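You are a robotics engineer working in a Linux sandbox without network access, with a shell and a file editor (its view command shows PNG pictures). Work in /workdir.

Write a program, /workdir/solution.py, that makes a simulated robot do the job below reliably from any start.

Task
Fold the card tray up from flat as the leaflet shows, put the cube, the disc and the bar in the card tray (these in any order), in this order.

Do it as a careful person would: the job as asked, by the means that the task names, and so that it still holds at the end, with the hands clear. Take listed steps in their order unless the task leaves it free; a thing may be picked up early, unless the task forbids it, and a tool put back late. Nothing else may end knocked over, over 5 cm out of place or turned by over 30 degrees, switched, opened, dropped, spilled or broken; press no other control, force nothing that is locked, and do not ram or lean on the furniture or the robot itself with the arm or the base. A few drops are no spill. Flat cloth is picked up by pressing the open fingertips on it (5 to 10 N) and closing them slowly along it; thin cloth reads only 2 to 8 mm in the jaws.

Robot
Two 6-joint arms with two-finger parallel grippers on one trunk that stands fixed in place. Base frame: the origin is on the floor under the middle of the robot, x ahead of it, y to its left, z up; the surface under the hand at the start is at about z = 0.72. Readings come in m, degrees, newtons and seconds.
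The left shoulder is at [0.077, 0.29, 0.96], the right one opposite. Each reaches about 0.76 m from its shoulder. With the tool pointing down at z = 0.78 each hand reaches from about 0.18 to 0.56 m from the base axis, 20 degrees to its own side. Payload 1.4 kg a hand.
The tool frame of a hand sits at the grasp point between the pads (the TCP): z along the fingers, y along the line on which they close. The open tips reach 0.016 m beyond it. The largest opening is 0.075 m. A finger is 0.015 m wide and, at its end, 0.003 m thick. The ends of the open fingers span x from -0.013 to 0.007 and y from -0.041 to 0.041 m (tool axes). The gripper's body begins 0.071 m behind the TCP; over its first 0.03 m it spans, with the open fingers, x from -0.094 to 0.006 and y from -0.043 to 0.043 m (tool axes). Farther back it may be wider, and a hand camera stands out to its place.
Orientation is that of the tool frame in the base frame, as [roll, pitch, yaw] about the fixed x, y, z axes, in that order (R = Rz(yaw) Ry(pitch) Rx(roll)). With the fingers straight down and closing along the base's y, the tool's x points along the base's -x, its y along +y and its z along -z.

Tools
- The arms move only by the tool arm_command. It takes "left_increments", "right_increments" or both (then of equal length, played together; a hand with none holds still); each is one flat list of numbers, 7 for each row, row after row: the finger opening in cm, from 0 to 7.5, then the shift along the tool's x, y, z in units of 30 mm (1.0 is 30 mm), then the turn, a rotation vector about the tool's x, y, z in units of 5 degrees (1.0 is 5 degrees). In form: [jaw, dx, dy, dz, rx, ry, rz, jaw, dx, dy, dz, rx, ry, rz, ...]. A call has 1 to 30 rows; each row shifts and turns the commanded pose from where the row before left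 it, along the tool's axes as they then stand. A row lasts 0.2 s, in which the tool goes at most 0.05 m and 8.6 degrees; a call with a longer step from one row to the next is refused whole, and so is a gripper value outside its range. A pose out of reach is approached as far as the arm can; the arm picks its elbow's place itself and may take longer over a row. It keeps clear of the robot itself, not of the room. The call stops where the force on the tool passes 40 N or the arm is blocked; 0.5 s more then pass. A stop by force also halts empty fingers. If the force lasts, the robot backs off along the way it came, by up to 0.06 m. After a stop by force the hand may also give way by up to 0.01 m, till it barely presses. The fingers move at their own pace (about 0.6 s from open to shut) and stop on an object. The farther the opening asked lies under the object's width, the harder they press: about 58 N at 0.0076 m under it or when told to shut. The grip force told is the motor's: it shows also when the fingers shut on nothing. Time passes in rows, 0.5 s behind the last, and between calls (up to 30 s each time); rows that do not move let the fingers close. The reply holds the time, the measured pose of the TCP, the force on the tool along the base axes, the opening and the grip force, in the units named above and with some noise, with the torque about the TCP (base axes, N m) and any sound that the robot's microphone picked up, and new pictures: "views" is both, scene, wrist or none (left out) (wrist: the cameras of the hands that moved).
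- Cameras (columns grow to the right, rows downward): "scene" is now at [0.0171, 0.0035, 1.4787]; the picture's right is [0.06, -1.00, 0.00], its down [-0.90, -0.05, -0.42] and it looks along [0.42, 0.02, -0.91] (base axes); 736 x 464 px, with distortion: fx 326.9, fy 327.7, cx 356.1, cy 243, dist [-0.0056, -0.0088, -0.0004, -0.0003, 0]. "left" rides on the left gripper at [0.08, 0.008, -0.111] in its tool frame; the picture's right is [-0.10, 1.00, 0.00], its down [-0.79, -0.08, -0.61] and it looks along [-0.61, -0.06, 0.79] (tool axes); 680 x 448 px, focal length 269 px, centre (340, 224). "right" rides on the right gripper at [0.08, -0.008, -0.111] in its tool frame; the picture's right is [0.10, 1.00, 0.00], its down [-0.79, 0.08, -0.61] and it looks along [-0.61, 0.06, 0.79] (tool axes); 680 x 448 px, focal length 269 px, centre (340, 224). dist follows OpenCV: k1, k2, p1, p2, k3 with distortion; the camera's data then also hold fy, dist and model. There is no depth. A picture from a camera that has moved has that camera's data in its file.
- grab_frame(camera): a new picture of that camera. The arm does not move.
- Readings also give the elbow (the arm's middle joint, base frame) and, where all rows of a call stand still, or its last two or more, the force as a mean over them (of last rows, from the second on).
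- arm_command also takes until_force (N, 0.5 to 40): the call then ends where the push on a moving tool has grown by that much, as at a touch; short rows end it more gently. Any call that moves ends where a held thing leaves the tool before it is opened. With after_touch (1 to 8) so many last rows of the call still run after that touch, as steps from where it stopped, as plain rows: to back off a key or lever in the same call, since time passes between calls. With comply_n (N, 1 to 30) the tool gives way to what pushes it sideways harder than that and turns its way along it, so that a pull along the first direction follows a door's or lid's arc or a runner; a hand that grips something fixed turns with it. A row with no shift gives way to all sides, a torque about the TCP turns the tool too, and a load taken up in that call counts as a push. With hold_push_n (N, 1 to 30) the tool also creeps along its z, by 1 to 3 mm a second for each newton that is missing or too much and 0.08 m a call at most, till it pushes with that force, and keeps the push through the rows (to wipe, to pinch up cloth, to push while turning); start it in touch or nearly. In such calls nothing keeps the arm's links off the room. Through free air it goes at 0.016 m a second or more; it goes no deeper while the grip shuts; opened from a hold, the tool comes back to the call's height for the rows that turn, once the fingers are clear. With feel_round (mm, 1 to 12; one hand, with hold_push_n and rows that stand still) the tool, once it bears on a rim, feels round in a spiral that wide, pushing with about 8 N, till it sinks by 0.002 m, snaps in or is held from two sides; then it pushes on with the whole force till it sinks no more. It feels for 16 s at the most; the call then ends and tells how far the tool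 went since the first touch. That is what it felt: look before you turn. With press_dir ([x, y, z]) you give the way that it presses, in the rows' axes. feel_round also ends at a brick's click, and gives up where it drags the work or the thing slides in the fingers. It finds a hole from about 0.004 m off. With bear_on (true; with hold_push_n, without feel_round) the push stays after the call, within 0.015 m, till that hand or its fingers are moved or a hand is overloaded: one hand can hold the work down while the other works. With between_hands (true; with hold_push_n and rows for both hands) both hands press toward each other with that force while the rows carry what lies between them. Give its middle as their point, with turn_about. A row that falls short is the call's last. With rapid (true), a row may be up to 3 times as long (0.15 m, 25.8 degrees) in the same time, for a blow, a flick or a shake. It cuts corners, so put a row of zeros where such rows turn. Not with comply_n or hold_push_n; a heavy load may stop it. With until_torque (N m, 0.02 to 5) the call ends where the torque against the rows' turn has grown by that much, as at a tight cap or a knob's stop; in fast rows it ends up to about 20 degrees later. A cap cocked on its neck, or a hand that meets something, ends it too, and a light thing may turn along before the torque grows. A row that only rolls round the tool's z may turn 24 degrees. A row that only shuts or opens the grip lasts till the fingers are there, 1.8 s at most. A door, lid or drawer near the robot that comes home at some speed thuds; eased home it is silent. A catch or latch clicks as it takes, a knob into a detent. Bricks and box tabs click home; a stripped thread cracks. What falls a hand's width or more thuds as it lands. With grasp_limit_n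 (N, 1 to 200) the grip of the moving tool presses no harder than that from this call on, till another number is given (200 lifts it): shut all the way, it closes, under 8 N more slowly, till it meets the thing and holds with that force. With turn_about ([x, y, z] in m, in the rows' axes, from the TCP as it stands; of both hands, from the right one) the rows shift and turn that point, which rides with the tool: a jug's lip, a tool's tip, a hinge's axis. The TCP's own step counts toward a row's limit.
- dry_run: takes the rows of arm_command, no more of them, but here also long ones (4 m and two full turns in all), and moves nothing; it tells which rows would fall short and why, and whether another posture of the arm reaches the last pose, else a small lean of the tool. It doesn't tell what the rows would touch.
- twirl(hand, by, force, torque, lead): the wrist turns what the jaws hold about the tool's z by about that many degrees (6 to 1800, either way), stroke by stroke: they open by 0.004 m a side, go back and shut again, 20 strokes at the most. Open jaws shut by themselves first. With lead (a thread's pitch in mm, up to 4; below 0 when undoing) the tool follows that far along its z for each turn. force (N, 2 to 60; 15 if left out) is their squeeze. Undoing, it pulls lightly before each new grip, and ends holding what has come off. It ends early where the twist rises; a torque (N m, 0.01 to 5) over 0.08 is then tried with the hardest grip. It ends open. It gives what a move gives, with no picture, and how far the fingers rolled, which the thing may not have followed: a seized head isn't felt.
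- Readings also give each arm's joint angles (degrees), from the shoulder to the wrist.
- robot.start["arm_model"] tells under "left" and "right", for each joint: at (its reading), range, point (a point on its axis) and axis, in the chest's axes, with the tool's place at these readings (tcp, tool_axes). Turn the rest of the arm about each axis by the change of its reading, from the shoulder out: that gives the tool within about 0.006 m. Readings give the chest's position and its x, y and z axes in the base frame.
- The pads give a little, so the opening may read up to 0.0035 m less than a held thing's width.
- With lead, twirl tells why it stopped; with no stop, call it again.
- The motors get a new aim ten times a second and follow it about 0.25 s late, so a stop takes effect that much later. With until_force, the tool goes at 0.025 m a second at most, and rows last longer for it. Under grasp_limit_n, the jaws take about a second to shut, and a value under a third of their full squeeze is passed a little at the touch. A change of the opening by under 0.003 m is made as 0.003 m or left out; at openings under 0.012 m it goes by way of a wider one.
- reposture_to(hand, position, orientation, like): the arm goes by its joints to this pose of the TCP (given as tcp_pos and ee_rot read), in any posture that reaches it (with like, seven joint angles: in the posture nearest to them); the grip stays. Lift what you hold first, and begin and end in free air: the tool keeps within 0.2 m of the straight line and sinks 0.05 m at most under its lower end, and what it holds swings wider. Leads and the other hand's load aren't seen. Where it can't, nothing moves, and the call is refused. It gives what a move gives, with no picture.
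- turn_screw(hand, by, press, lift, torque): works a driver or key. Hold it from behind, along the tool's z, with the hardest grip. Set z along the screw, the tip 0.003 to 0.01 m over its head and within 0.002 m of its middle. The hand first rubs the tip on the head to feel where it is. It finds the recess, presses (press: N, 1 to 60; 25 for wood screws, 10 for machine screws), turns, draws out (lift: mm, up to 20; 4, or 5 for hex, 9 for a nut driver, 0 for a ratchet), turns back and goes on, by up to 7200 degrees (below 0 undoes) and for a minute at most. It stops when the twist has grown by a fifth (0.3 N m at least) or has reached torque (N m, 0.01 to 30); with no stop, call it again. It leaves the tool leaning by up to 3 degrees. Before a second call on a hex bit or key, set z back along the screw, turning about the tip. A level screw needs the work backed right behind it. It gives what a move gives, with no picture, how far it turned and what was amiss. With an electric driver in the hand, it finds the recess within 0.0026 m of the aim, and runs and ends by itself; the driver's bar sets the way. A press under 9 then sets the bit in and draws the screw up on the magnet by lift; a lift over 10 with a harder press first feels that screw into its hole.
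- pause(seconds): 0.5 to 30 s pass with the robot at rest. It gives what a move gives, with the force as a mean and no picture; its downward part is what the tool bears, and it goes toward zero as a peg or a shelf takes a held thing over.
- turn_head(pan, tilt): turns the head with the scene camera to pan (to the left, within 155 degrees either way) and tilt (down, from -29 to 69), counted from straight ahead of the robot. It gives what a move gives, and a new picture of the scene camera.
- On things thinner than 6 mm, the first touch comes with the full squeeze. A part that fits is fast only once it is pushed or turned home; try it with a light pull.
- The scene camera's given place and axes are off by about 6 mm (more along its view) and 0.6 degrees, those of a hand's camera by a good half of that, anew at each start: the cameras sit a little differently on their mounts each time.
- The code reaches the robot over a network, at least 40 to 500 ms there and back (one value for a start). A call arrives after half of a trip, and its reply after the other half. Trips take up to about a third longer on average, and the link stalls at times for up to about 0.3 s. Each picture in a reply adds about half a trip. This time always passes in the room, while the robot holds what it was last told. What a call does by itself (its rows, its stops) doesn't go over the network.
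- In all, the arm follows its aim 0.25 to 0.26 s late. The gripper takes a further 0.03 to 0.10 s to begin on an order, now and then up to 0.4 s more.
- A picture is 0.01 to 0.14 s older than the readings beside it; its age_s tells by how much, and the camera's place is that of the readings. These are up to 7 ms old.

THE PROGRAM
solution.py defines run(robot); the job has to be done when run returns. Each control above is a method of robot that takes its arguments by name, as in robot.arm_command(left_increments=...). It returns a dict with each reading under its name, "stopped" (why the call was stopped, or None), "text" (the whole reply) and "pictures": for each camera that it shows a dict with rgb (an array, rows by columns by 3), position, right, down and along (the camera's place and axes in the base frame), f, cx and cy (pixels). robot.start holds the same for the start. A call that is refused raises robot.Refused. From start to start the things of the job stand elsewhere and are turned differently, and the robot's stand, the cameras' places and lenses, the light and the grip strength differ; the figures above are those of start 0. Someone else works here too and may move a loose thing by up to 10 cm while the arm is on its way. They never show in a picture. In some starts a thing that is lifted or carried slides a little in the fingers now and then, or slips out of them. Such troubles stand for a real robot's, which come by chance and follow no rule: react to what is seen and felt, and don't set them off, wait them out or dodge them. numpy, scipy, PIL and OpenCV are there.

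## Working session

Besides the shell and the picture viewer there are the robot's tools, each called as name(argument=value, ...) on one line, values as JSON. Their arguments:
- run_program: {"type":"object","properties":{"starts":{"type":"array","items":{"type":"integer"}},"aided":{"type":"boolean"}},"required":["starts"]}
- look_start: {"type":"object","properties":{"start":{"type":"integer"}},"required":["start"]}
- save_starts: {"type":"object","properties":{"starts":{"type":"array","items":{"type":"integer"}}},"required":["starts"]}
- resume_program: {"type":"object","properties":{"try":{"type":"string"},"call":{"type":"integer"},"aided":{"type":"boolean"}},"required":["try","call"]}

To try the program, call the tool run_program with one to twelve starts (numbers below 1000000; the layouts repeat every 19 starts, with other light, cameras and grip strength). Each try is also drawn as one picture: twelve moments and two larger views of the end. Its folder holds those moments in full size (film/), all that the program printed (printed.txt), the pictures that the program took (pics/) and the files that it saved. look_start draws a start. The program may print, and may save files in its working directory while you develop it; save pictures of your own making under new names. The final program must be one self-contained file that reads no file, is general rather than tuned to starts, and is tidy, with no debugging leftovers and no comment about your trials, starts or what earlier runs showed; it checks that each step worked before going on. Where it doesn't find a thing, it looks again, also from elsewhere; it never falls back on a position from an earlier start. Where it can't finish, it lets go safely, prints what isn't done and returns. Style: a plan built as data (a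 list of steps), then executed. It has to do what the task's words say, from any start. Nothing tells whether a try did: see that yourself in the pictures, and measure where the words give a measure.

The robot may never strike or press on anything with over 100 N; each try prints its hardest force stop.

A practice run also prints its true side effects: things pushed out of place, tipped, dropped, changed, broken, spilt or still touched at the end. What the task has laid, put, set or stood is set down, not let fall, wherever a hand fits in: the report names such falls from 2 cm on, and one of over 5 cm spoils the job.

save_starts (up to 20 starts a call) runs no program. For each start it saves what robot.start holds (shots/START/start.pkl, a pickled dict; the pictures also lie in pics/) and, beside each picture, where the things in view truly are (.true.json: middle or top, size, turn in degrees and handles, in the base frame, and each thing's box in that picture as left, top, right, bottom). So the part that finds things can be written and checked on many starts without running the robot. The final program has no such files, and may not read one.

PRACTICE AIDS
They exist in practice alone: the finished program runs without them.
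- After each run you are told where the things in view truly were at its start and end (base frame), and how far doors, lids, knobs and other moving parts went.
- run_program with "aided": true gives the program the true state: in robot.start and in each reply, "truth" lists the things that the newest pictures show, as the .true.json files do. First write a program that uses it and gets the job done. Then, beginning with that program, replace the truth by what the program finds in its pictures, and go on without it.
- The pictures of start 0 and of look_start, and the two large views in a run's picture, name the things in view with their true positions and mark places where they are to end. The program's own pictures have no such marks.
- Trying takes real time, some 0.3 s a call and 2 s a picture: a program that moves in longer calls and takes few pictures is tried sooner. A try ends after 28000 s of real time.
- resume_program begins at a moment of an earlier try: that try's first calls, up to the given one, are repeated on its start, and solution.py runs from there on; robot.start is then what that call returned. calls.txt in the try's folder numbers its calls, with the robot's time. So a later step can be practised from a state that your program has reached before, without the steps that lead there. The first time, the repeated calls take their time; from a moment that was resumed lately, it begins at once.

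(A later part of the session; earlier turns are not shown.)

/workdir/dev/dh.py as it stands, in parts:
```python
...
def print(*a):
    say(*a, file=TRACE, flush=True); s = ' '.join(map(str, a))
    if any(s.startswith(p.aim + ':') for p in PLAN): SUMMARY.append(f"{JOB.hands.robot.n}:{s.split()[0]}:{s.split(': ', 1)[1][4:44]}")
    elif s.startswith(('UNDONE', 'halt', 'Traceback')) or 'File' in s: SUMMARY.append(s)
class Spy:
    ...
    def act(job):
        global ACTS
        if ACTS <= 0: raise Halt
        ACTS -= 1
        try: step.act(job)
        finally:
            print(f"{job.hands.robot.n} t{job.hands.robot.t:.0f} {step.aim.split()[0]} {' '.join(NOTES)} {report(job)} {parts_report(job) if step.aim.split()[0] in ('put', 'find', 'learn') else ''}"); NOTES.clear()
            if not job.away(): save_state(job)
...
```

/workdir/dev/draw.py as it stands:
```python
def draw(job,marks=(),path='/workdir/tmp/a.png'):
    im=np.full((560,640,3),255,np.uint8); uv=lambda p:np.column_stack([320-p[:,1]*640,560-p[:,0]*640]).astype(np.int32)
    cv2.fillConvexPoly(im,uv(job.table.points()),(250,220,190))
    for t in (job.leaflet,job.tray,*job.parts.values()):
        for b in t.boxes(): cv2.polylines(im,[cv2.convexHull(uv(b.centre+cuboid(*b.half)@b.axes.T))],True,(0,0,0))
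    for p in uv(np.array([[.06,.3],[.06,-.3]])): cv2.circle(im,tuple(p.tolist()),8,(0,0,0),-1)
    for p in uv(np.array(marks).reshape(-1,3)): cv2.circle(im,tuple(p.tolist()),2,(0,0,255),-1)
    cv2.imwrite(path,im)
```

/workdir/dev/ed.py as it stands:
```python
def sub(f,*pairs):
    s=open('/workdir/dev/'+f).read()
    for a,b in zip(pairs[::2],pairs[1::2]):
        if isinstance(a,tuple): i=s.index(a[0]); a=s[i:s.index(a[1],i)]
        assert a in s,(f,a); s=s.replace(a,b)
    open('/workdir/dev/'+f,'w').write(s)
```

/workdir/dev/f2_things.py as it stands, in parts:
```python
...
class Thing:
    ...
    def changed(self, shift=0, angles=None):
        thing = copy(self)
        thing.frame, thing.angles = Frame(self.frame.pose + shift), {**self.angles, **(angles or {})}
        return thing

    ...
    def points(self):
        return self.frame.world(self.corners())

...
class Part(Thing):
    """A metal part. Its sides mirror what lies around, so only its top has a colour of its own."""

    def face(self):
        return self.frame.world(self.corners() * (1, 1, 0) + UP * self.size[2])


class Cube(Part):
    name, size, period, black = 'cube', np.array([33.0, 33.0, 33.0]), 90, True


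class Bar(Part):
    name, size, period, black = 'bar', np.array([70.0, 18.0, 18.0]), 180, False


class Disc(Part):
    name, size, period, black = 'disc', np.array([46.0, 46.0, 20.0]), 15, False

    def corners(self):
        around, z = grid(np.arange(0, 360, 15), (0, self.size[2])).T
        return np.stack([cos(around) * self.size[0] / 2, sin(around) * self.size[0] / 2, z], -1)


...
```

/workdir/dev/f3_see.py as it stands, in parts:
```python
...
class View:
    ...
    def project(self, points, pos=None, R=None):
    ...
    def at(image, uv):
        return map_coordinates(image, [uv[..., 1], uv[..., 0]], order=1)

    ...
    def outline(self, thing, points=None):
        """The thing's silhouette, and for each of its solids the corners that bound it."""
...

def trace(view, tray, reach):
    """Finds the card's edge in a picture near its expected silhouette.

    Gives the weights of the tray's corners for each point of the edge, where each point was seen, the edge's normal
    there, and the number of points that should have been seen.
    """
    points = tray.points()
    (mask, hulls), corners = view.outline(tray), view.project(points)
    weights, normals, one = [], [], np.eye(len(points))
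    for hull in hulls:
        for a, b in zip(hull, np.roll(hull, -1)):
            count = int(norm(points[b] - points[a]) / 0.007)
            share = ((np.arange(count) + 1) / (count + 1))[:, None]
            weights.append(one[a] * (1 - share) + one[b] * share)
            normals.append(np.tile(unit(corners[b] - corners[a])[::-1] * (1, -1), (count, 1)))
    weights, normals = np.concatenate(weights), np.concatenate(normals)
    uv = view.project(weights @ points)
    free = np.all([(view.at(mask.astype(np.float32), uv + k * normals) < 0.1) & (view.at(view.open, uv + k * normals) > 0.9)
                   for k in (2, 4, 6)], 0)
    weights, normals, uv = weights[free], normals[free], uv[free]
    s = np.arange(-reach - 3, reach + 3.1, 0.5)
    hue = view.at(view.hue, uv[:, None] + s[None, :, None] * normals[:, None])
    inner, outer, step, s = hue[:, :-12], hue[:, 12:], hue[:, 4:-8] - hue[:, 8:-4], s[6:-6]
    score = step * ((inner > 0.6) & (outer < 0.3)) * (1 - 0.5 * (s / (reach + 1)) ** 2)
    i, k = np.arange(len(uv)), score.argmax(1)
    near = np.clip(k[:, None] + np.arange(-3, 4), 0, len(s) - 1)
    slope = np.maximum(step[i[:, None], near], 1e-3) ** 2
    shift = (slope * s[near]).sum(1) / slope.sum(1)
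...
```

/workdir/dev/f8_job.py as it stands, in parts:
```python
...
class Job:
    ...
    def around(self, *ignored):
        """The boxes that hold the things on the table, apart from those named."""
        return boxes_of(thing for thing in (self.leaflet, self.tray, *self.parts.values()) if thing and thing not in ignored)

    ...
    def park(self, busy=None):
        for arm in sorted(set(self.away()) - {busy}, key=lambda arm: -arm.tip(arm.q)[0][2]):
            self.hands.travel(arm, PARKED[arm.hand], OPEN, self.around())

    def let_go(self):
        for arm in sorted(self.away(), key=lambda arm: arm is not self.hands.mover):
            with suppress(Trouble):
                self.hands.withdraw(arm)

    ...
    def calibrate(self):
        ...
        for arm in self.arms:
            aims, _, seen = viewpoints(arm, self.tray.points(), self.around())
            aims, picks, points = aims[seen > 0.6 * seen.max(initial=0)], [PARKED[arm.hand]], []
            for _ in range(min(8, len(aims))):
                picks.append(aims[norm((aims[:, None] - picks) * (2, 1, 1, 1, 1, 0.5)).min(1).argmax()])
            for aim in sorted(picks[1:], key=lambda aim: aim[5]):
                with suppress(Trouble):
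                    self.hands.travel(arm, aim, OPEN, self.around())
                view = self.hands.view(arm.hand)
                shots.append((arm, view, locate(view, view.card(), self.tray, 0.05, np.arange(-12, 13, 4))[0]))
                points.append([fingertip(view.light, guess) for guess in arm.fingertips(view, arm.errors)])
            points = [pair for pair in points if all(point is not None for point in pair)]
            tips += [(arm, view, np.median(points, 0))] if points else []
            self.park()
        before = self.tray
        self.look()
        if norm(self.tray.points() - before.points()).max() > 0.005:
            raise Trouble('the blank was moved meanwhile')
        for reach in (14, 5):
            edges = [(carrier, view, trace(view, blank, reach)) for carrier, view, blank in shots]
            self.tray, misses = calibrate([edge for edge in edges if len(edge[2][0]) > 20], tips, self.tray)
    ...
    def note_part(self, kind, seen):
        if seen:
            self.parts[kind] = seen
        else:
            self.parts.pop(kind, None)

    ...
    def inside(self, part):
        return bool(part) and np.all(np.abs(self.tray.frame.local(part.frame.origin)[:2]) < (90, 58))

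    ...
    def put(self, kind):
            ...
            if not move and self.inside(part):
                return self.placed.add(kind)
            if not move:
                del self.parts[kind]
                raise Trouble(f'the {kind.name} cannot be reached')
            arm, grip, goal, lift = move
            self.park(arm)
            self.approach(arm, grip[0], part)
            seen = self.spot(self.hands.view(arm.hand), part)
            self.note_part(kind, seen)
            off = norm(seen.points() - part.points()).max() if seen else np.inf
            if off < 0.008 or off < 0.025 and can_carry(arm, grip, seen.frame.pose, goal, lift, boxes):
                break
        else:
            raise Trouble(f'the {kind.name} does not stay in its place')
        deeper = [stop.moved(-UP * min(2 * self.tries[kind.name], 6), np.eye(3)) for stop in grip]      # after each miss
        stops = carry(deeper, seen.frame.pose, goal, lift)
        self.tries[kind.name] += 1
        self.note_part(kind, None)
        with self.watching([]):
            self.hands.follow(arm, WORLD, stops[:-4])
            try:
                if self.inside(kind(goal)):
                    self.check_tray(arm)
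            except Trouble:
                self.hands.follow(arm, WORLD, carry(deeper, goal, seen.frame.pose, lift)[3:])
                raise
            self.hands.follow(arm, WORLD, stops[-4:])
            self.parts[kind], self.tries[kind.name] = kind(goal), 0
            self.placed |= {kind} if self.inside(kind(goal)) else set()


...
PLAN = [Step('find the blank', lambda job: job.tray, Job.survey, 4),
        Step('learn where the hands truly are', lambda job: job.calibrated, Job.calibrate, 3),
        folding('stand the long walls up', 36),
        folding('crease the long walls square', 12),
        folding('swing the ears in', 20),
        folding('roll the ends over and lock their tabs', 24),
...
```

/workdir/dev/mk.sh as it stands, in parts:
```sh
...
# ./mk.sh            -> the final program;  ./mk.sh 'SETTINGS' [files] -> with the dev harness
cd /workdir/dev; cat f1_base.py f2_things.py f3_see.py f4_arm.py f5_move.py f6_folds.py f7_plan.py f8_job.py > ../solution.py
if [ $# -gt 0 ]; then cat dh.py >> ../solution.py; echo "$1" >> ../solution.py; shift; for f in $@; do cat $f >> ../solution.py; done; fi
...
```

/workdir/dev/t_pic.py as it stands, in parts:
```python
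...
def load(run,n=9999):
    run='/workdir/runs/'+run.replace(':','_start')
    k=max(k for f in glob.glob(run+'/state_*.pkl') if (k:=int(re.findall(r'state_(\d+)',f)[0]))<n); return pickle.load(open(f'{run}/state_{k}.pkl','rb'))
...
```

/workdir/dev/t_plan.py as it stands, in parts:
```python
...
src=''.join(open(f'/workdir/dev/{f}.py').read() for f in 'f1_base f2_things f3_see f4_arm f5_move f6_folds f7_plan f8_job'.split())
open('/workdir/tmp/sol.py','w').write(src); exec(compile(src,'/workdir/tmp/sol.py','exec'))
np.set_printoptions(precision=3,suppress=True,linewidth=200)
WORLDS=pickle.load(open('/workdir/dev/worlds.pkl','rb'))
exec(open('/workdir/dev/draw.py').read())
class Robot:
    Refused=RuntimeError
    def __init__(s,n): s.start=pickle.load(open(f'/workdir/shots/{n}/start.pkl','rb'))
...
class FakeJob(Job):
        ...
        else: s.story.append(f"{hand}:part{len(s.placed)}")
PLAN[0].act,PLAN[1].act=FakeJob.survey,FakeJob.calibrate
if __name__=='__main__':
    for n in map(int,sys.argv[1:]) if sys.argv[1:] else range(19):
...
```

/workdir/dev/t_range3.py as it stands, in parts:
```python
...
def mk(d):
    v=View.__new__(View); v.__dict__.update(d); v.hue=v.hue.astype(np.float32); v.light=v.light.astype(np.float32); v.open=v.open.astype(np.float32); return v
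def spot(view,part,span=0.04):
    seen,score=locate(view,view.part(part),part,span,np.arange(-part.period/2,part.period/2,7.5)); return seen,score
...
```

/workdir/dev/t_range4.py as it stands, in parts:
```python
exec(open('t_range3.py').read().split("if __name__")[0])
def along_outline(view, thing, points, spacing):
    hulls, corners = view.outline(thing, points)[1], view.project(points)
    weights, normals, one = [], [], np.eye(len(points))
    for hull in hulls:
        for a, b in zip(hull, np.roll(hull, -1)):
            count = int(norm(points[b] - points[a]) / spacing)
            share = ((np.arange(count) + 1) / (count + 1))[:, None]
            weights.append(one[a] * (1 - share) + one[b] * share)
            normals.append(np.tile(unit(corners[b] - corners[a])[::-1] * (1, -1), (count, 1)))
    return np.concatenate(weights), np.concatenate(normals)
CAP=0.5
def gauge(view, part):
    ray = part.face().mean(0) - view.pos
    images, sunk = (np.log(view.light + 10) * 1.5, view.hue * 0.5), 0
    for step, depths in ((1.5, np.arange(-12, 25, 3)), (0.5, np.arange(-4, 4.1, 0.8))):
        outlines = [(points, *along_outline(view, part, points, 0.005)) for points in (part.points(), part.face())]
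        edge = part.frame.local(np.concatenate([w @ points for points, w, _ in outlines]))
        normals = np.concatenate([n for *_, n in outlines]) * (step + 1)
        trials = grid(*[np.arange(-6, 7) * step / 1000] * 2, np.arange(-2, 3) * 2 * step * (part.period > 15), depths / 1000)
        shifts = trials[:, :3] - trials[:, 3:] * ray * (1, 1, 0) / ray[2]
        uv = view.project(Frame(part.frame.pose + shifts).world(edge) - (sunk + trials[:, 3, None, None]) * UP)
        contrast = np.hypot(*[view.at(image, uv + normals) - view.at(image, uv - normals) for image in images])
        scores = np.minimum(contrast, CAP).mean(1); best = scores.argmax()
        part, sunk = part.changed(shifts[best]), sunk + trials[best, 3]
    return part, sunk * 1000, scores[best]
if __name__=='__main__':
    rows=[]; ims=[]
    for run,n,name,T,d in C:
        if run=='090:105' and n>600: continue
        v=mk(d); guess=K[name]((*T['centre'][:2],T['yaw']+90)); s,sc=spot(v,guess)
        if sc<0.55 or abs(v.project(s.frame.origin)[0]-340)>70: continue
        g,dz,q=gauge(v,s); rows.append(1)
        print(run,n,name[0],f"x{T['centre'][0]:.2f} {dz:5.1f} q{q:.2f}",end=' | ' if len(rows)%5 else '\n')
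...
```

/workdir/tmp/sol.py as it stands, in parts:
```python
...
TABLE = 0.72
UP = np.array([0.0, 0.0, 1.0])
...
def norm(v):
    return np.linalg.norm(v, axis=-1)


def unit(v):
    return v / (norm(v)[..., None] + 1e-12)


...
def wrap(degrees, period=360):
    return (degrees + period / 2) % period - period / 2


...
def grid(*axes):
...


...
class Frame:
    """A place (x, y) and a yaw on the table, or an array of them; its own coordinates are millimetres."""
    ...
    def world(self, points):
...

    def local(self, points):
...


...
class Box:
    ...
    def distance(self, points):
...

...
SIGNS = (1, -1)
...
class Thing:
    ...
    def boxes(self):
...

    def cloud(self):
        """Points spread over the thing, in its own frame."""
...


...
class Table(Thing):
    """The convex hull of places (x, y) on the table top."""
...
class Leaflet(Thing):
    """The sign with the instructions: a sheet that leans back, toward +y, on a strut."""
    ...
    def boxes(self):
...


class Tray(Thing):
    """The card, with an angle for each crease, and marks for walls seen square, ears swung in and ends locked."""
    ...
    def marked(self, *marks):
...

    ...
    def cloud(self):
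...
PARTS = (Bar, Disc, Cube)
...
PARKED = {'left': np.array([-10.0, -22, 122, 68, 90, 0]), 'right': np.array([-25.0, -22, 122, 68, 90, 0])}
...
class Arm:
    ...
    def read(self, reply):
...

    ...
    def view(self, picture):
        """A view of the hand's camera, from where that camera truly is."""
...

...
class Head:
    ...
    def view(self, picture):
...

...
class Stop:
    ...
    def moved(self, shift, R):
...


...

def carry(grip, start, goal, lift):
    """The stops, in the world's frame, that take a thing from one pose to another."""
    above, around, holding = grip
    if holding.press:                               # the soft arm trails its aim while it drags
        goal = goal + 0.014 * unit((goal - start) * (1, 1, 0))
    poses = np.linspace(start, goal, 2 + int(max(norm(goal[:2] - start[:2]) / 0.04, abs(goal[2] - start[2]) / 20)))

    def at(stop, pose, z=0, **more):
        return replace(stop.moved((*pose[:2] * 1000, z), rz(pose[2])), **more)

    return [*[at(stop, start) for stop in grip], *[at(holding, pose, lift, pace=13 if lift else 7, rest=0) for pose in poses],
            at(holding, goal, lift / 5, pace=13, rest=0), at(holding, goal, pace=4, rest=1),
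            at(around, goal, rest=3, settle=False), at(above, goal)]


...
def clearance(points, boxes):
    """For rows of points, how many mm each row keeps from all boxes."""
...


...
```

View /workdir/dev/o1.png

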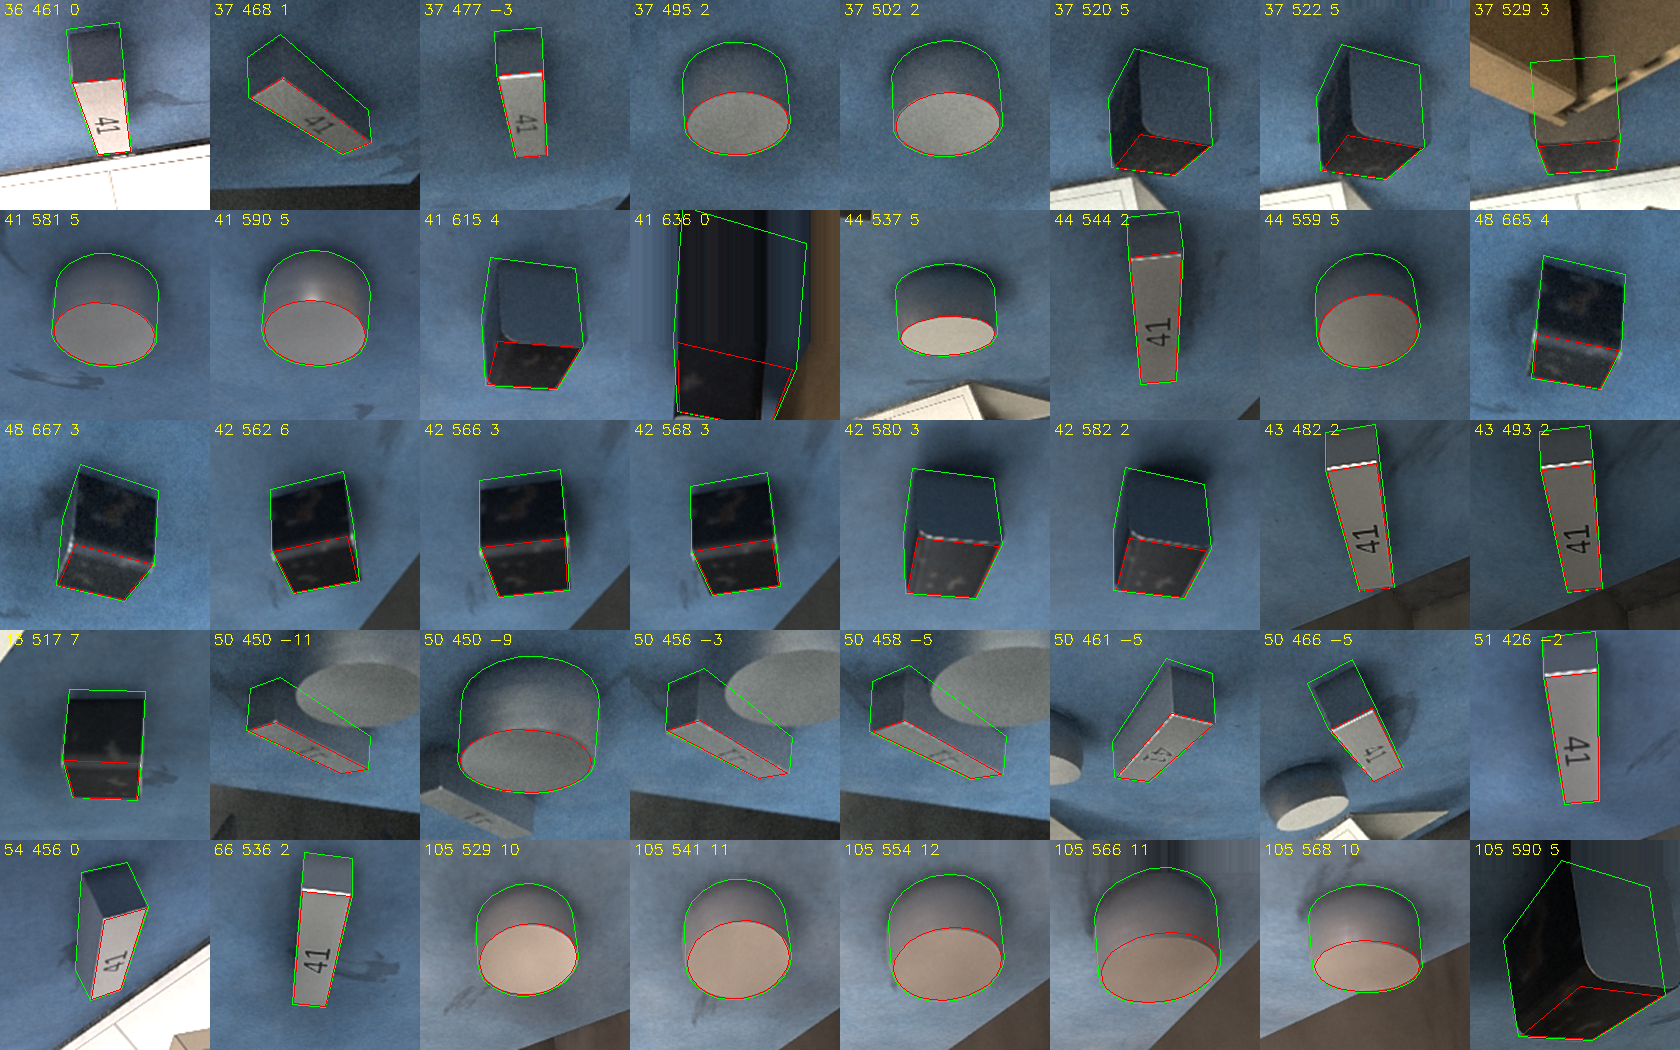

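```bash
cd /workdir/dev; python - <<'E'
from ed import sub
sub('f2_things.py',
'''    """A metal part. Its sides mirror what lies around, so only its top has a colour of its own."""

    def face(self):
        return self.frame.world(self.corners() * (1, 1, 0) + UP * self.size[2])
''','''    """A metal part. Its sides mirror what lies around, so only its top, within the bevel, has a colour of its own."""

    def face(self):
        return self.frame.world(self.corners() * (1 - 2 * self.bevel / self.size) * (1, 1, 0) + UP * self.size[2])
''',
"name, size, period, black = 'cube', np.array([33.0, 33.0, 33.0]), 90, True","name, size, bevel, period, black = 'cube', np.array([33.0, 33.0, 33.0]), 1.3, 90, True",
"name, size, period, black = 'bar', np.array([70.0, 18.0, 18.0]), 180, False","name, size, bevel, period, black = 'bar', np.array([70.0, 18.0, 18.0]), 0.5, 180, False",
"name, size, period, black = 'disc', np.array([46.0, 46.0, 20.0]), 15, False","name, size, bevel, period, black = 'disc', np.array([45.0, 45.0, 20.0]), 1.3, 15, False")
sub('f3_see.py',
'''def trace(view, tray, reach):
''','''def along_outline(view, thing, points, spacing):
    """Places along the outline of each solid, as weights of the thing's points, and the outline's normals there."""
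    corners, weights, normals, one = view.project(points), [], [], np.eye(len(points))
    for hull in view.outline(thing, points)[1]:
        for a, b in zip(hull, np.roll(hull, -1)):
            count = int(norm(points[b] - points[a]) / spacing)
            share = ((np.arange(count) + 1) / (count + 1))[:, None]
            weights.append(one[a] * (1 - share) + one[b] * share)
            normals.append(np.tile(unit(corners[b] - corners[a])[::-1] * (1, -1), (count, 1)))
    return np.concatenate(weights), np.concatenate(normals)


def gauge(view, part):
    """Fits a part to its edges in a near view. Gives it, and how many mm lower than expected its size shows it to lie."""
    images, sunk = (1.5 * np.log(view.light + 10), 0.5 * view.hue), 0
    ray = part.face().mean(0) - view.pos
    for step, depths in ((1.5, np.arange(-12, 19, 3)), (0.5, np.arange(-3, 3.1, 0.75))):
        outlines = [(points, *along_outline(view, part, points, 0.005)) for points in (part.points(), part.face())]
        edge = part.frame.local(np.concatenate([weights @ points for points, weights, _ in outlines]))
        across = np.concatenate([normals for _, _, normals in outlines]) * (step + 1)
        turns = [0] if isinstance(part, Disc) else np.arange(-4, 5, 2) * step
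        trials = grid(*[np.arange(-6, 7) * step / 1000] * 2, turns, depths)
        shifts, sinks = trials[:, :3] - trials[:, 3:] * ray * (1, 1, 0) / ray[2] / 1000, sunk + trials[:, 3]
        uv = view.project(Frame(part.frame.pose + shifts).world(edge - UP * sinks[:, None, None]))
        contrast = np.hypot(*[view.at(image, uv + across) - view.at(image, uv - across) for image in images])
        best = np.argmax(np.log(np.tanh(contrast / 0.6).mean(1) + 1e-6) - (sinks / 58) ** 2)
        part, sunk = part.changed(shifts[best]), sinks[best]
    return part, sunk


def trace(view, tray, reach):
''',
'''    (mask, hulls), corners = view.outline(tray), view.project(points)
    weights, normals, one = [], [], np.eye(len(points))
    for hull in hulls:
        for a, b in zip(hull, np.roll(hull, -1)):
            count = int(norm(points[b] - points[a]) / 0.007)
            share = ((np.arange(count) + 1) / (count + 1))[:, None]
            weights.append(one[a] * (1 - share) + one[b] * share)
            normals.append(np.tile(unit(corners[b] - corners[a])[::-1] * (1, -1), (count, 1)))
    weights, normals = np.concatenate(weights), np.concatenate(normals)
    uv = view.project(weights @ points)
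    free = np.all([(view.at(mask.astype(np.float32), uv + k * normals) < 0.1) & (view.at(view.open, uv + k * normals) > 0.9)
                   for k in (2, 4, 6)], 0)
''','''    weights, normals = along_outline(view, tray, points, 0.007)
    uv, mask = view.project(weights @ points), view.outline(tray)[0].astype(np.float32)
    free = np.all([(view.at(mask, uv + k * normals) < 0.1) & (view.at(view.open, uv + k * normals) > 0.9) for k in (2, 4, 6)], 0)
''')
E
cat > t_range6.py <<'E'
exec(open('t_range3.py').read().split("def gauge")[0])
last=None
for run,n,name,T,d in C:
    if run=='090:105' and n>600: continue
    v=mk(d); guess=K[name]((*T['centre'][:2],T['yaw']+90)); s,sc=spot(v,guess)
    if abs(v.project(s.frame.origin)[0]-340)>70: continue
    g,dz=gauge(v,s)
    if run!=last: print('\n'+run[4:],end=': '); last=run
    print(f"{name[0]}{T['centre'][0]*100:.0f}h{(v.pos[2]-TABLE)*100:.0f} {dz:.0f}{'!' if sc<0.55 else ''}",end=', ')
E
python t_range6.py; cat mkworlds2.py; python - <<'E'
import pickle,numpy as np
np.set_printoptions(precision=3,suppress=True,linewidth=200)
W=pickle.load(open('/workdir/dev/worlds.pkl','rb')); print(W[0].keys(), len(W))
u,v=np.array([1,1])/2**.5,np.array([1,-1])/2**.5
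for n in range(19):
    w=W[n]; T=np.array(w['table']); c=np.array([(T@u).max(),(T@v).min()])
    f=lambda p:f"({(p[:2]@u-c[0])*1000:5.0f},{(p[:2]@v-c[1])*1000:4.0f},{(p[2]+180)%360-180:4.0f})"
    print(n,(c*1000).round(),round(((T@v).max()-c[1])*1000),*[k[:2]+f(np.array(w[k])) for k in('leaflet','tray','cube','disc','bar')])
E
```

```text
19: b56h20 5, d53h20 6, c44h18 12, c44h18 8, 
21: b66h13 -5, b66h13 -4, d71h9 0, d71h10 -2, d71h9 -5, d52h9 2, d52h20 1, c53h16 3, c53h16 4, 
27: b72h9 4, b52h10 -2, b52h20 8, d63h14 3, c45h21 3, c45h21 2, 
30: b48h20 8, d68h11 2, d55h11 1, d55h20 4, c52h20 16, d51h20 6, c52h18 2, c52h19 2, 
33: b62h16 0, d65h11 2, d49h11 2, d49h16 3, c38h19 2, c38h19 2, 
34: b50h16 1, d69h11 0, d69h11 -2, d54h11 2, d54h16 3, c64h13 6, c64h13 6, 
36: b72h9 2, b57h9 0, b57h15 -4, d58h16 1, c40h20 1, c40h20 0, 
37: b63h11 1, b56h12 -3, b56h20 1, d67h12 2, d55h11 1, d55h16 2, c69h10 6, c69h10 4, c53h9 1, c53h21 4, c53h19 3, 
41: b54h15 2, b54h15 0, d69h11 4, d58h12 4, d58h21 4, c64h11 4, c46h11 -1, c40h16 0, c40h16 -3, 
44: d61h9 4, b64h13 2, d61h13 4, c55h20 10, c55h20 8, 
48: b58h14 2, b58h14 3, b58h16 4, b58h16 2, d67h14 6, d67h14 5, d54h14 3, d54h21 5, d54h21 4, c69h12 4, c69h12 10, 
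39: b51h20 0, d58h16 -1, c54h16 3, c54h16 8, 
42: b50h16 -2, d56h15 1, c57h13 7, c57h14 2, c57h13 2, c57h13 2, c54h13 2, c54h13 0, 
43: b65h13 2, b65h13 2, d56h16 3, c68h12 6, 
45: b58h16 -1, d51h20 4, c42h16 2, c42h16 0, 
50: b68h9 -11, d64h9 -10, b68h8 -3, b68h8 -5, b68h9 -4, b68h9 -4, b57h20 -3, b57h20 -3, b57h21 -3, b57h21 0, d64h14 -1, c54h14 1, 
51: b64h13 -2, d50h20 3, c57h15 2, c57h14 1, 
54: b71h9 0, b48h20 -2, b48h20 5, d52h16 2, c55h20 2, c55h20 -1, 
66: b65h13 2, d39h20 5, c53h16 6, c53h16 3, 
105: b58h15 4, d67h13 10, d68h13 10, d70h11 12, d74h9 10, d74h9 10, c69h8 6, import sys,pickle,json,time,glob,numpy as np,os
src=''.join(open(f'/workdir/dev/{f}.py').read() for f in 'f1_base f2_things f3_see f4_arm'.split()); exec(src)
np.set_printoptions(precision=3,suppress=True,linewidth=200)
W=pickle.load(open('worlds.pkl','rb'))
for n in range(10,19):
    o=pickle.load(open(f'/workdir/shots/{n}/start.pkl','rb'))
    scene=Head().view(o['pictures']['scene'])
    for h in HANDS:
        a=Arm(o,h); scene.hide(a.balls(a.q,a.width),RADII+0.003)
    table=table_top(scene); middle=table.points().mean(0)[:2]
    leaflet=locate(scene, scene.paper(), Leaflet((*middle, -135)), 0.35, np.arange(-60, 61, 5))[0]
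    T={}
    for f in glob.glob(f'/workdir/shots/{n}/pics/*.true.json'):
        j=json.load(open(f)); T.update({t['name']:t for t in (j if isinstance(j,list) else j['things'])})
    w=dict(table=table.points()[:,:2],leaflet=leaflet.frame.pose)
    try:
        for name,key,dy in (('card tray','tray',0),('cube','cube',0),('disc','disc',0),('bar','bar',90)):
            w[key]=np.array([*T[name]['centre'][:2],T[name]['yaw']+dy])
    except KeyError as e: print(n,'missing',e); continue
    W[n]=w; print(n,w['leaflet'],w['tray'],w['bar'],w['cube'],w['disc'])
pickle.dump(W,open('worlds.pkl','wb'))
dict_keys(['table', 'leaflet', 'tray', 'cube', 'disc', 'bar']) 19
0 [636. 141.] 704 le( -325, 430,-149) tr( -483, 166,-165) cu( -211,  52,  66) di( -158, 131, 163) ba( -186, 196,-126)
1 [580. 152.] 590 le( -378, 362,-120) tr( -525, 189,-126) cu( -209, 239, -85) di( -110, 194,   7) ba( -177, 109,  68)
2 [693. 184.] 661 le( -480, 430,-126) tr( -528, 257,-111) cu( -252, 120, -98) di( -165, 288,-138) ba( -156, 209,  13)
3 [643. 230.] 686 le( -512, 378,-158) tr( -523, 180,-137) cu( -164, 190,-165) di( -215, 320,  39) ba( -187,  78,-143)
4 [583. 194.] 682 le( -339, 441,-148) tr( -440, 150,-100) cu(  -58,  93, -15) di( -159, 170, 167) ba( -136,  66,-102)
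5 [647. 141.] 707 le( -486, 382,-140) tr( -482, 176,-114) cu( -208, 380,-138) di( -211, 218, 159) ba(  -66, 200,-160)
6 [711. 148.] 718 le( -438, 421,-115) tr( -462, 174,-149) cu( -182, 101, -84) di( -204, 211, 138) ba( -110, 163, 154)
7 [626. 141.] 612 le( -394, 403,-120) tr( -506, 170,-102) cu( -231,  52,-155) di( -196, 148,  11) ba( -119, 177, 154)
8 [590. 237.] 633 le( -382, 447,-126) tr( -504, 146,-168) cu( -286,  94,-158) di( -202, 269,-103) ba( -161, 359,-161)
9 [552. 177.] 721 le( -468, 466,-147) tr( -381, 278, -99) cu( -145, 168,  74) di( -235,  61,-127) ba( -199, 390,-163)
10 [704. 244.] 583 le( -679, 430,-142) tr( -504, 100,-132) cu( -279, 301,  31) di( -107, 103,-100) ba( -211,  81, -77)
11 [633. 131.] 463 le( -435, 378,-135) tr( -455, 105,-131) cu( -209, 184, 147) di(  -71, 266, 105) ba( -161,  75,  14)
12 [590. 202.] 693 le( -475, 439,-137) tr( -466, 131,-164) cu( -133, 107, 125) di( -221, 340, 100) ba(  -83, 331, -59)
13 [643. 191.] 658 le( -431, 389,-140) tr( -474, 146,-133) cu( -226, 195,-164) di( -208,  86,-119) ba( -115, 183,  11)
14 [594. 131.] 697 le( -435, 495,-138) tr( -409, 244,-122) cu( -276,  91,   3) di( -117, 306,-162) ba( -267, 417,  38)
15 [640. 244.] 566 le( -630, 432,-131) tr( -499, 144,-129) cu( -220, 238,  37) di(  -83, 180,-121) ba( -243,  74, 164)
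16 [629. 145.] 499 le( -281, 445,-138) tr( -424, 284,-158) cu(  -99, 103, 175) di( -231, 144, 108) ba( -121, 346,  88)
17 [566. 187.] 668 le( -359, 447,-124) tr( -433, 130,-165) cu( -245,  62,-155) di( -177, 243,  83) ba(  -30, 288, -47)
18 [728. 184.] 601 le( -403, 424,-140) tr( -471, 202,-166) cu( -228, 289,  19) di( -173, 204,  31) ba( -112,  94,  87)
```

```bash
cd /workdir/dev; python - <<'E'
from ed import sub
sub('f3_see.py',"- (sinks / 58) ** 2)","- (sinks * ray[2] / 6) ** 2)")
sub('f6_folds.py',
'''def carry(grip, start, goal, lift):
    """The stops, in the world's frame, that take a thing from one pose to another."""
''','''def carry(grip, start, goal, lift, sunk=0):
    """The stops, in the world's frame, that take a thing from one pose, where it may seem sunk, to another."""
''',
"return [*[at(stop, start) for stop in grip], *[at(holding, pose, lift, pace=13 if lift else 7, rest=0) for pose in poses],",
"return [*[at(stop, start, -sunk) for stop in grip],\n            *[at(holding, pose, lift, pace=13 if lift else 7, rest=0) for pose in poses],")
sub('f8_job.py',
'''            seen = self.spot(self.hands.view(arm.hand), part)
            self.note_part(kind, seen)
''','''            view = self.hands.view(arm.hand)
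            seen = self.spot(view, part)
            seen, sunk = gauge(view, seen) if seen else (None, 0)
            self.note_part(kind, seen)
''',
'''        deeper = [stop.moved(-UP * min(2 * self.tries[kind.name], 6), np.eye(3)) for stop in grip]      # after each miss
        stops = carry(deeper, seen.frame.pose, goal, lift)
        self.tries[kind.name] += 1
''','''        stops = carry(grip, seen.frame.pose, goal, lift, sunk)
''',
"carry(deeper, goal, seen.frame.pose, lift)[3:]","carry(grip, goal, seen.frame.pose, lift)[3:]",
"self.parts[kind], self.tries[kind.name] = kind(goal), 0","self.parts[kind] = kind(goal)")
E
cat > t_mc.py <<'E'
"""dev: python t_mc.py a b [step] -> the plan in noisy random worlds"""
exec(open('/workdir/dev/t_plan.py').read().split("PLAN[0].act,")[0].replace("open('/workdir/tmp/sol.py','w').write(src); ",""))
U=np.array([[1,1],[1,-1]])/2**.5
CORNER=[np.array([(np.array(WORLDS[n]['table'])@U[0]).max(),(np.array(WORLDS[n]['table'])@U[1]).min()]) for n in range(19)]
def world(seed):
    rng=np.random.default_rng(seed); sh=np.array([[.077,.29],[.077,-.29]])
    reach=max(norm(WORLDS[n][k.name][:2]-sh).min() for n in range(19) for k in PARTS)
    while True:
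        c=CORNER[rng.integers(19)]+rng.normal(size=2)*0.005
        def pick(key,n=None,s=0.015,t=5):
            n=rng.integers(19) if n is None else n; p=np.array(WORLDS[n][key],float)
            return np.r_[p[:2]+(c-CORNER[n])@U+rng.normal(size=2)*s,p[2]+rng.normal()*t]
        n=rng.integers(19); w=dict(leaflet=pick('leaflet',n),tray=pick('tray',n if rng.random()<0.5 else None))
        if not(0.285<w['tray'][0]<0.46 and -0.23<w['tray'][1]<-0.02): continue
        P=grid(np.arange(-1.2,0.001,0.01),np.arange(0,0.7,0.01)); P=(P+c)@U; tray=Tray(w['tray']); leaf=Leaflet(w['leaflet'])
        true=Table(P); cloud=tray.frame.world(tray.cloud())
        if true.inside(cloud).min()<-25 or clearance(cloud,leaf.boxes())<8: continue
        P=P[(P[:,0]>0.195)&(P[:,1]>-0.61)]; P3=np.c_[P,np.full(len(P),TABLE)]
        w['table']=P[np.min([b.distance(P3) for b in tray.boxes()],0)>0.006]; w['true']=P; boxes=tray.boxes()+leaf.boxes()
        for k in PARTS:
            for _ in range(30):
                p=pick(rng.choice(['cube','disc','bar']),s=0.02,t=180); part=k(p); pts=part.frame.world(part.cloud())
                if true.inside(pts).min()>15 and clearance(pts,boxes)>35 and norm(p[:2]-sh).min()<reach: w[k.name]=p; boxes=boxes+part.boxes(); break
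        if all(k.name in w for k in PARTS): return w
class NoisyJob(FakeJob):
    def __init__(s,seed):
        FakeJob.__init__(s,seed%19); s.w=world(seed) if seed>=19*10 else dict(WORLDS[seed%19]); s.rng=np.random.default_rng(seed); s.seed=seed
        s.w['leaflet']=s.w['leaflet']+s.rng.normal(size=3)*(0.004,0.004,1.5)
    def look(s,arms=(),outcomes=({},)):
        o=dict(outcomes[0]); r=s.rng; c=next(iter(o),None); d=r.normal(size=3)*(0.0015,0.0015,0.6)
        if c and c[0]=='wall':
            d[:2]+=s.tray.frame.R[:2,1]*c[1]*(0.004 if o[c]<57 else 0.008 if o[c]<80 else 0.005); o[c]+=r.normal()*(4 if o[c]<57 else 1.5)
            if o[c]>80: s.tray=s.tray.changed(0,{('ear',e,c[1]):-8 for e in SIGNS if ('ear',e,c[1]) not in s.tray.marks})
        s.tray=s.tray.changed(d*(3 if c and len(o)==1 and c[0]=='outer' else 1)); FakeJob.look(s,arms,[o])
        if 'true' in s.w and hasattr(Table,'joined'):
            P=s.w['true']; P3=np.c_[P,np.full(len(P),TABLE)]; s.table=s.table.joined(Table(P[np.min([b.distance(P3) for b in s.tray.boxes()],0)>0.006]))
def state(job): return dict(table=job.table.points()[:,:2],leaflet=job.leaflet.frame.pose,tray=(job.tray.frame.pose,job.tray.angles,job.tray.marks),parts={k.name:p.frame.pose for k,p in job.parts.items()},placed=[k.name for k in job.placed])
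def stuck(seed):
    job=NoisyJob(seed); d=pickle.load(open(f'/workdir/tmp/mc_{seed}.pkl','rb'))
    job.table,job.leaflet,job.tray=Table(d['table']),Leaflet(d['leaflet']),Tray(*d['tray'][:2]).marked(*d['tray'][2]); job.calibrated=True
    job.parts={k:k(d['parts'][k.name]) for k in PARTS if k.name in d['parts']}; job.placed={k for k in PARTS if k.name in d['placed']}
    for a in job.arms: a.aim=a.q=PARKED[a.hand]
    return job
def drive(job):
    for step in PLAN:
        fails=0
        for _ in range(step.moves):
            if step.done(job): break
            try: before=state(job) if job.tray else None; step.act(job)
            except Trouble as t:
                job.story.append(f'<{t}>'); fails+=1; job.let_go()
                with suppress(Trouble): job.park()
                if fails>2 or 'reached' in str(t): pickle.dump(before,open(f'/workdir/tmp/mc_{job.seed}.pkl','wb')); return step.aim
        if not step.done(job): pickle.dump(state(job),open(f'/workdir/tmp/mc_{job.seed}.pkl','wb')); return 'LIMIT '+step.aim
PLAN[0].act,PLAN[1].act=FakeJob.survey,FakeJob.calibrate
if __name__=='__main__':
    for n in range(*map(int,sys.argv[1:])) if ',' not in sys.argv[1] else eval(sys.argv[1]):
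        t=time.time(); job=NoisyJob(n); undone=drive(job)
        print(n,'UNDONE '+undone if undone else 'ok',f'{time.time()-t:.0f}s moves',sum('[' in x for x in job.story),'|',' '.join(job.story),flush=True)
E
export OMP_NUM_THREADS=1 OPENBLAS_NUM_THREADS=1; (python t_mc.py 200 300 2 > ../tmp/mcA0.txt 2>&1 &  python t_mc.py 201 300 2 > ../tmp/mcA1.txt 2>&1; wait); cat ../tmp/mcA?.txt | cut -d'|' -f1 | sort | tr '\n' ';'
```

```text
                                                  ~~~~~~~~^^^^^;                                                  ~~~~~~~~^^^^^;                                           ~~~~~^^^^^;                                           ~~~~~^^^^^;                         ^^^^^^^^^^;                         ^^^^^^^^^^;    # ---------------------------------------------------------------------------------------------------- the plan;    # ---------------------------------------------------------------------------------------------------- the plan;    normals.append(np.tile(unit(corners[b] - corners[a])[::-1] * (1, -1), (count, 1)));    normals.append(np.tile(unit(corners[b] - corners[a])[::-1] * (1, -1), (count, 1)));    t=time.time(); job=NoisyJob(n); undone=drive(job);    t=time.time(); job=NoisyJob(n); undone=drive(job);    try: before=state(job) if job.tray else None; step.act(job);    try: before=state(job) if job.tray else None; step.act(job);  File "/workdir/dev/t_mc.py", line 49, in drive;  File "/workdir/dev/t_mc.py", line 49, in drive;  File "/workdir/dev/t_mc.py", line 58, in <module>;  File "/workdir/dev/t_mc.py", line 58, in <module>;  File "/workdir/tmp/sol.py", line 1702, in put;  File "/workdir/tmp/sol.py", line 1702, in put;  File "/workdir/tmp/sol.py", line 495, in gauge;  File "/workdir/tmp/sol.py", line 495, in gauge;AttributeError: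 'NoneType' object has no attribute 'light';AttributeError: 'NoneType' object has no attribute 'light';Traceback (most recent call last):;Traceback (most recent call last):;
```

```bash
cd /workdir/dev; sed -i "s/^class Robot:/gauge=lambda view,part:(part,0)\nclass Robot:/" t_plan.py
export OMP_NUM_THREADS=1 OPENBLAS_NUM_THREADS=1; (python t_mc.py 200 300 2 > ../tmp/mcA0.txt 2>&1 &  python t_mc.py 201 300 2 > ../tmp/mcA1.txt 2>&1; wait); cat ../tmp/mcA?.txt | cut -d'|' -f1 | sort | tr '\n' ';'
```

```text
Still running in the background as job /tmp/bash_jobs.1000/65d4b84c161b (pid 13391).
```

```bash
sleep 570; cat /workdir/tmp/mcA?.txt | wc -l
```

```text
99
```

```bash
cd /workdir/tmp; cat mcA?.txt | grep -c ' ok '; cat mcA?.txt | grep -v ' ok ' | sed 's/<there is no room to go on>/X/g' | cut -c1-330 | sort; cat mcA?.txt | grep ' ok ' | awk '{print $5}' | sort -n | uniq -c | tr '\n' ';'; cat mcA?.txt | grep ' ok ' | grep -o '<[^>]*>\|NOGAZE' | sort | uniq -c
```

```text
85
202 UNDONE put the disc in the tray 39s moves 2 | r:w+17 r:w+24 r:w+73 r:w-14 r:w-33 r:w-71 r:w+86 r:w-84 [r 0.41,-0.20,-114] r:e++90 r:e+-90 l:e--90 [r 0.41,-0.18,106] r:e-+90 r:o+31 l:o+90 r:o-31 r:o-90 l:part0 r:part1 <the disc cannot be reached>
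207 UNDONE put the cube in the tray 48s moves 2 | r:w+10 r:w+29 r:w+73 r:w-16 r:w-35 [r 0.39,-0.20,-114] r:w-73 r:w+85 r:w-88 r:e++90 r:e+-90 l:e--90 [r 0.35,-0.12,-93] l:e-+90 r:o+31 r:o+90 l:o-31 l:o-90 l:part0 l:part1 l:part2 <the cube cannot be reached>
220 UNDONE put the cube in the tray 46s moves 2 | r:w+19 r:w+35 r:w+73 r:w-9 r:w-22 [r 0.47,-0.02,155] l:w-72 l:w+86 l:w-88 r:e-+90 [l 0.39,-0.06,76] l:e++90 l:e+-90 r:e--90 l:o+31 l:o+90 r:o-31 r:o-90 l:part1 l:part1 l:part2 <the cube cannot be reached>
225 UNDONE put the cube in the tray 30s moves 2 | r:w+11 r:w+22 r:w+74 r:w-14 r:w-32 r:w-72 r:w+85 r:w-89 [r 0.35,-0.04,-83] r:e++90 r:e+-90 l:e-+90 [r 0.39,-0.06,-103] l:e--90 r:o+31 r:o+90 l:o-31 l:o-90 l:part1 l:part2 <the cube cannot be reached>
227 UNDONE put the cube in the tray 46s moves 2 | r:w+16 r:w+29 r:w-10 r:w-26 r:w+74 [r 0.39,-0.22,-118] r:w-70 r:w+88 r:w-87 r:e++90 r:e+-90 l:e--90 [r 0.35,-0.06,-98] l:e-+90 r:o+31 r:o+90 l:o-31 l:o-90 l:part1 l:part2 <the cube cannot be reached>
231 UNDONE put the cube in the tray 36s moves 2 | r:w+13 r:w+30 r:w+73 r:w-13 r:w-20 r:w-40 r:w-74 r:w+89 r:w-85 l:e--90 [r 0.39,-0.12,-100] r:e++90 r:e+-90 [r 0.41,-0.16,110] r:e-+90 r:o+31 l:o+90 r:o-31 r:o-90 l:part0 r:part1 l:part2 <the cube cannot be reached>
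245 UNDONE put the disc in the tray 38s moves 1 | r:w+5 r:w+19 r:w+40 r:w+72 r:w-2 r:w-14 r:w-28 r:w-75 r:w+85 r:w-88 l:e--90 [r 0.39,-0.08,-92] r:e++90 r:e+-90 l:e-+90 r:o+31 r:o+90 l:o-31 l:o-90 l:part1 <the disc cannot be reached>
246 UNDONE put the cube in the tray 47s moves 2 | r:w+18 r:w+24 r:w-19 r:w-32 r:w-73 [r 0.39,-0.10,-61] l:w+71 l:w+87 l:w-86 r:e++90 r:e+-90 [r 0.39,-0.12,78] r:e-+90 r:e--90 l:o+31 l:o+90 r:o-31 r:o-90 l:part0 r:part1 l:part2 <the cube cannot be reached>
258 UNDONE put the disc in the tray 33s moves 2 | r:w+12 r:w+26 r:w+72 r:w-13 r:w-29 r:w-72 r:w+86 r:w-83 [r 0.45,-0.18,-110] r:e++90 r:e+-90 l:e--90 [r 0.37,-0.20,101] r:e-+90 r:o+31 l:o+90 r:o-31 r:o-90 l:part1 <the disc cannot be reached>
259 UNDONE put the disc in the tray 48s moves 2 | r:w+17 r:w+33 r:w+72 r:w-7 r:w-22 r:w-74 r:w+87 r:w-87 l:e--90 [r 0.39,-0.20,-112] r:e++90 r:e+-90 [r 0.39,-0.18,107] r:e-+90 r:o+31 l:o+90 r:o-31 r:o-90 l:part0 r:part1 <the disc cannot be reached>
270 UNDONE put the disc in the tray 53s moves 2 | r:w+20 r:w+29 r:w+75 r:w-6 r:w-13 r:w-26 r:w-73 r:w+88 r:w-89 l:e--90 [r 0.43,-0.12,-103] r:e++90 r:e+-90 [r 0.41,-0.18,107] r:e-+90 r:o+31 l:o+90 r:o-31 r:o-90 l:part1 <the disc cannot be reached>
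273 UNDONE put the disc in the tray 38s moves 1 | r:w+9 r:w+17 r:w+26 r:w+72 r:w-16 r:w-28 r:w-73 r:w+87 r:w-88 l:e--90 [r 0.39,-0.06,-94] r:e++90 r:e+-90 l:e-+90 r:o+31 r:o+90 l:o-31 l:o-90 l:part0 l:part1 <the disc cannot be reached>
276 UNDONE put the cube in the tray 44s moves 2 | r:w+11 r:w+26 r:w+69 r:w-16 r:w-24 [r 0.39,-0.22,-119] r:w-75 r:w+88 r:w-87 r:e++90 l:e--90 r:e+-90 [r 0.35,-0.12,-96] l:e-+90 r:o+31 r:o+90 l:o-31 l:o-90 l:part1 r:part2 <the cube cannot be reached>
292 UNDONE put the bar in the tray 34s moves 2 | r:w+18 r:w+34 r:w+71 r:w-9 r:w-21 r:w-27 [r 0.39,-0.08,135] l:w-76 l:w+84 l:w-86 r:e-+90 [r 0.43,-0.04,82] l:e++90 l:e+-90 r:e--90 l:o+31 l:o+90 r:o-31 r:o-90 <the bar cannot be reached>
295 UNDONE put the cube in the tray 48s moves 2 | r:w+9 r:w+22 r:w+72 r:w-6 r:w-13 r:w-30 [r 0.37,-0.08,142] l:w-73 l:w+88 l:w-87 r:e-+90 [r 0.37,-0.02,82] l:e++90 l:e+-90 r:e--90 l:o+31 l:o+90 r:o-31 r:o-90 l:part1 l:part2 <the cube cannot be reached>
     11 1;     52 2;     14 3;      5 4;      3 5;
```

```bash
cd /workdir/dev; cat > t_mc2.py <<'E'
exec(open('t_mc.py').read().rsplit("if __name__",1)[0])
sh=np.array([[.077,.29],[.077,-.29]])
def feat(p,leaf,k): 
    part=k(p); return p[0]*1000,p[1]*1000,*(norm(p[:2]-sh)*1000),clearance(part.points(),leaf.boxes()),*leaf.frame.local(part.frame.origin)[:2]
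R=np.array([feat(np.array(WORLDS[n][k.name]),Leaflet(WORLDS[n]['leaflet']),k) for n in range(19) for k in PARTS])
np.set_printoptions(precision=0)
print('real, by leaflet clearance'); print(R[np.argsort(R[:,4])[:10]]); print('by reach'); print(R[np.argsort(-R[:,2:4].min(1))[:8]])
for line in sorted(open('../tmp/mcA0.txt').readlines()+open('../tmp/mcA1.txt').readlines()):
    if 'UNDONE put' in line:
        seed=int(line.split()[0]); name=line.split()[4]; job=stuck(seed); k={k.name:k for k in PARTS}[name]
        print(seed,name,np.array(feat(job.parts[k].frame.pose,job.leaflet,k)),round(wrap(job.parts[k].frame.yaw,k.period)),'others',round(clearance(job.parts[k].points(),job.around(job.parts[k],job.leaflet))))
E
python t_mc2.py
```

```text
real, by leaflet clearance
[[ 725. -117.  765.  671.   51. -233.  -51.]
 [ 539.  -14.  553.  538.   52. -195.  -75.]
 [ 679.  -58.  695.  645.   52. -277.  -28.]
 [ 707.   12.  689.  699.   74. -155. -107.]
 [ 619. -156.  702.  558.   74. -164.  -87.]
 [ 644. -122.  701.  591.   91. -250. -107.]
 [ 577.   87.  540.  626.  108. -302.  -93.]
 [ 613.  104.  567.  665.  119. -292. -117.]
 [ 633.  -83.  670.  593.  123. -207. -146.]
 [ 688.   19.  668.  685.  128. -162. -150.]]
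by reach
[[ 735.  -18.  727.  712.  184. -388. -121.]
 [ 707.   12.  689.  699.   74. -155. -107.]
 [ 715.   43.  684.  720.  141. -354.  -93.]
 [ 707.   40.  678.  711.  131. -334.  -92.]
 [ 725. -117.  765.  671.   51. -233.  -51.]
 [ 688.   19.  668.  685.  128. -162. -150.]
 [ 692.  -86.  721.  648.  149. -252. -167.]
 [ 693.   94.  646.  726.  390. -564. -211.]]
202 disc [ 740.  -69.  754.  699.   63. -295.   46.] 6 others 170
207 cube [ 716.   13.  697.  707.  103. -147. -126.] -25 others 282
220 cube [ 739.   66.  699.  752.  146.  -96. -170.] -13 others 241
225 cube [ 716.  -33.  716.  688.   72. -305.   14.] -11 others 237
227 cube [ 712.   12.  694.  703.   40. -259.  -39.] -27 others 277
231 cube [ 747.   67.  707.  759.  423. -543. -287.] -15 others 318
245 disc [ 725.   21.  701.  719.   57. -185.  -81.] -6 others 131
246 cube [ 733.   77.  690.  751.  227. -186. -251.] -7 others 256
258 disc [ 727.  -48.  733.  694.  151. -135. -174.] -5 others 120
259 disc [ 723.   10.  704.  713.  405. -585. -206.] 6 others 98
270 disc [ 706.   -4.  694.  691.   82. -197. -105.] 7 others 69
273 disc [ 747.  -66.  759.  706.  113. -290. -110.] -3 others 129
276 cube [ 715.  -30.  714.  689.  308. -521. -115.] 6 others 265
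292 bar [ 757.   93.  708.  781.  133. -301. -140.] 61 others 80
295 cube [735. -47. 739. 701.  29. -73. -53.] 5 others 296
```

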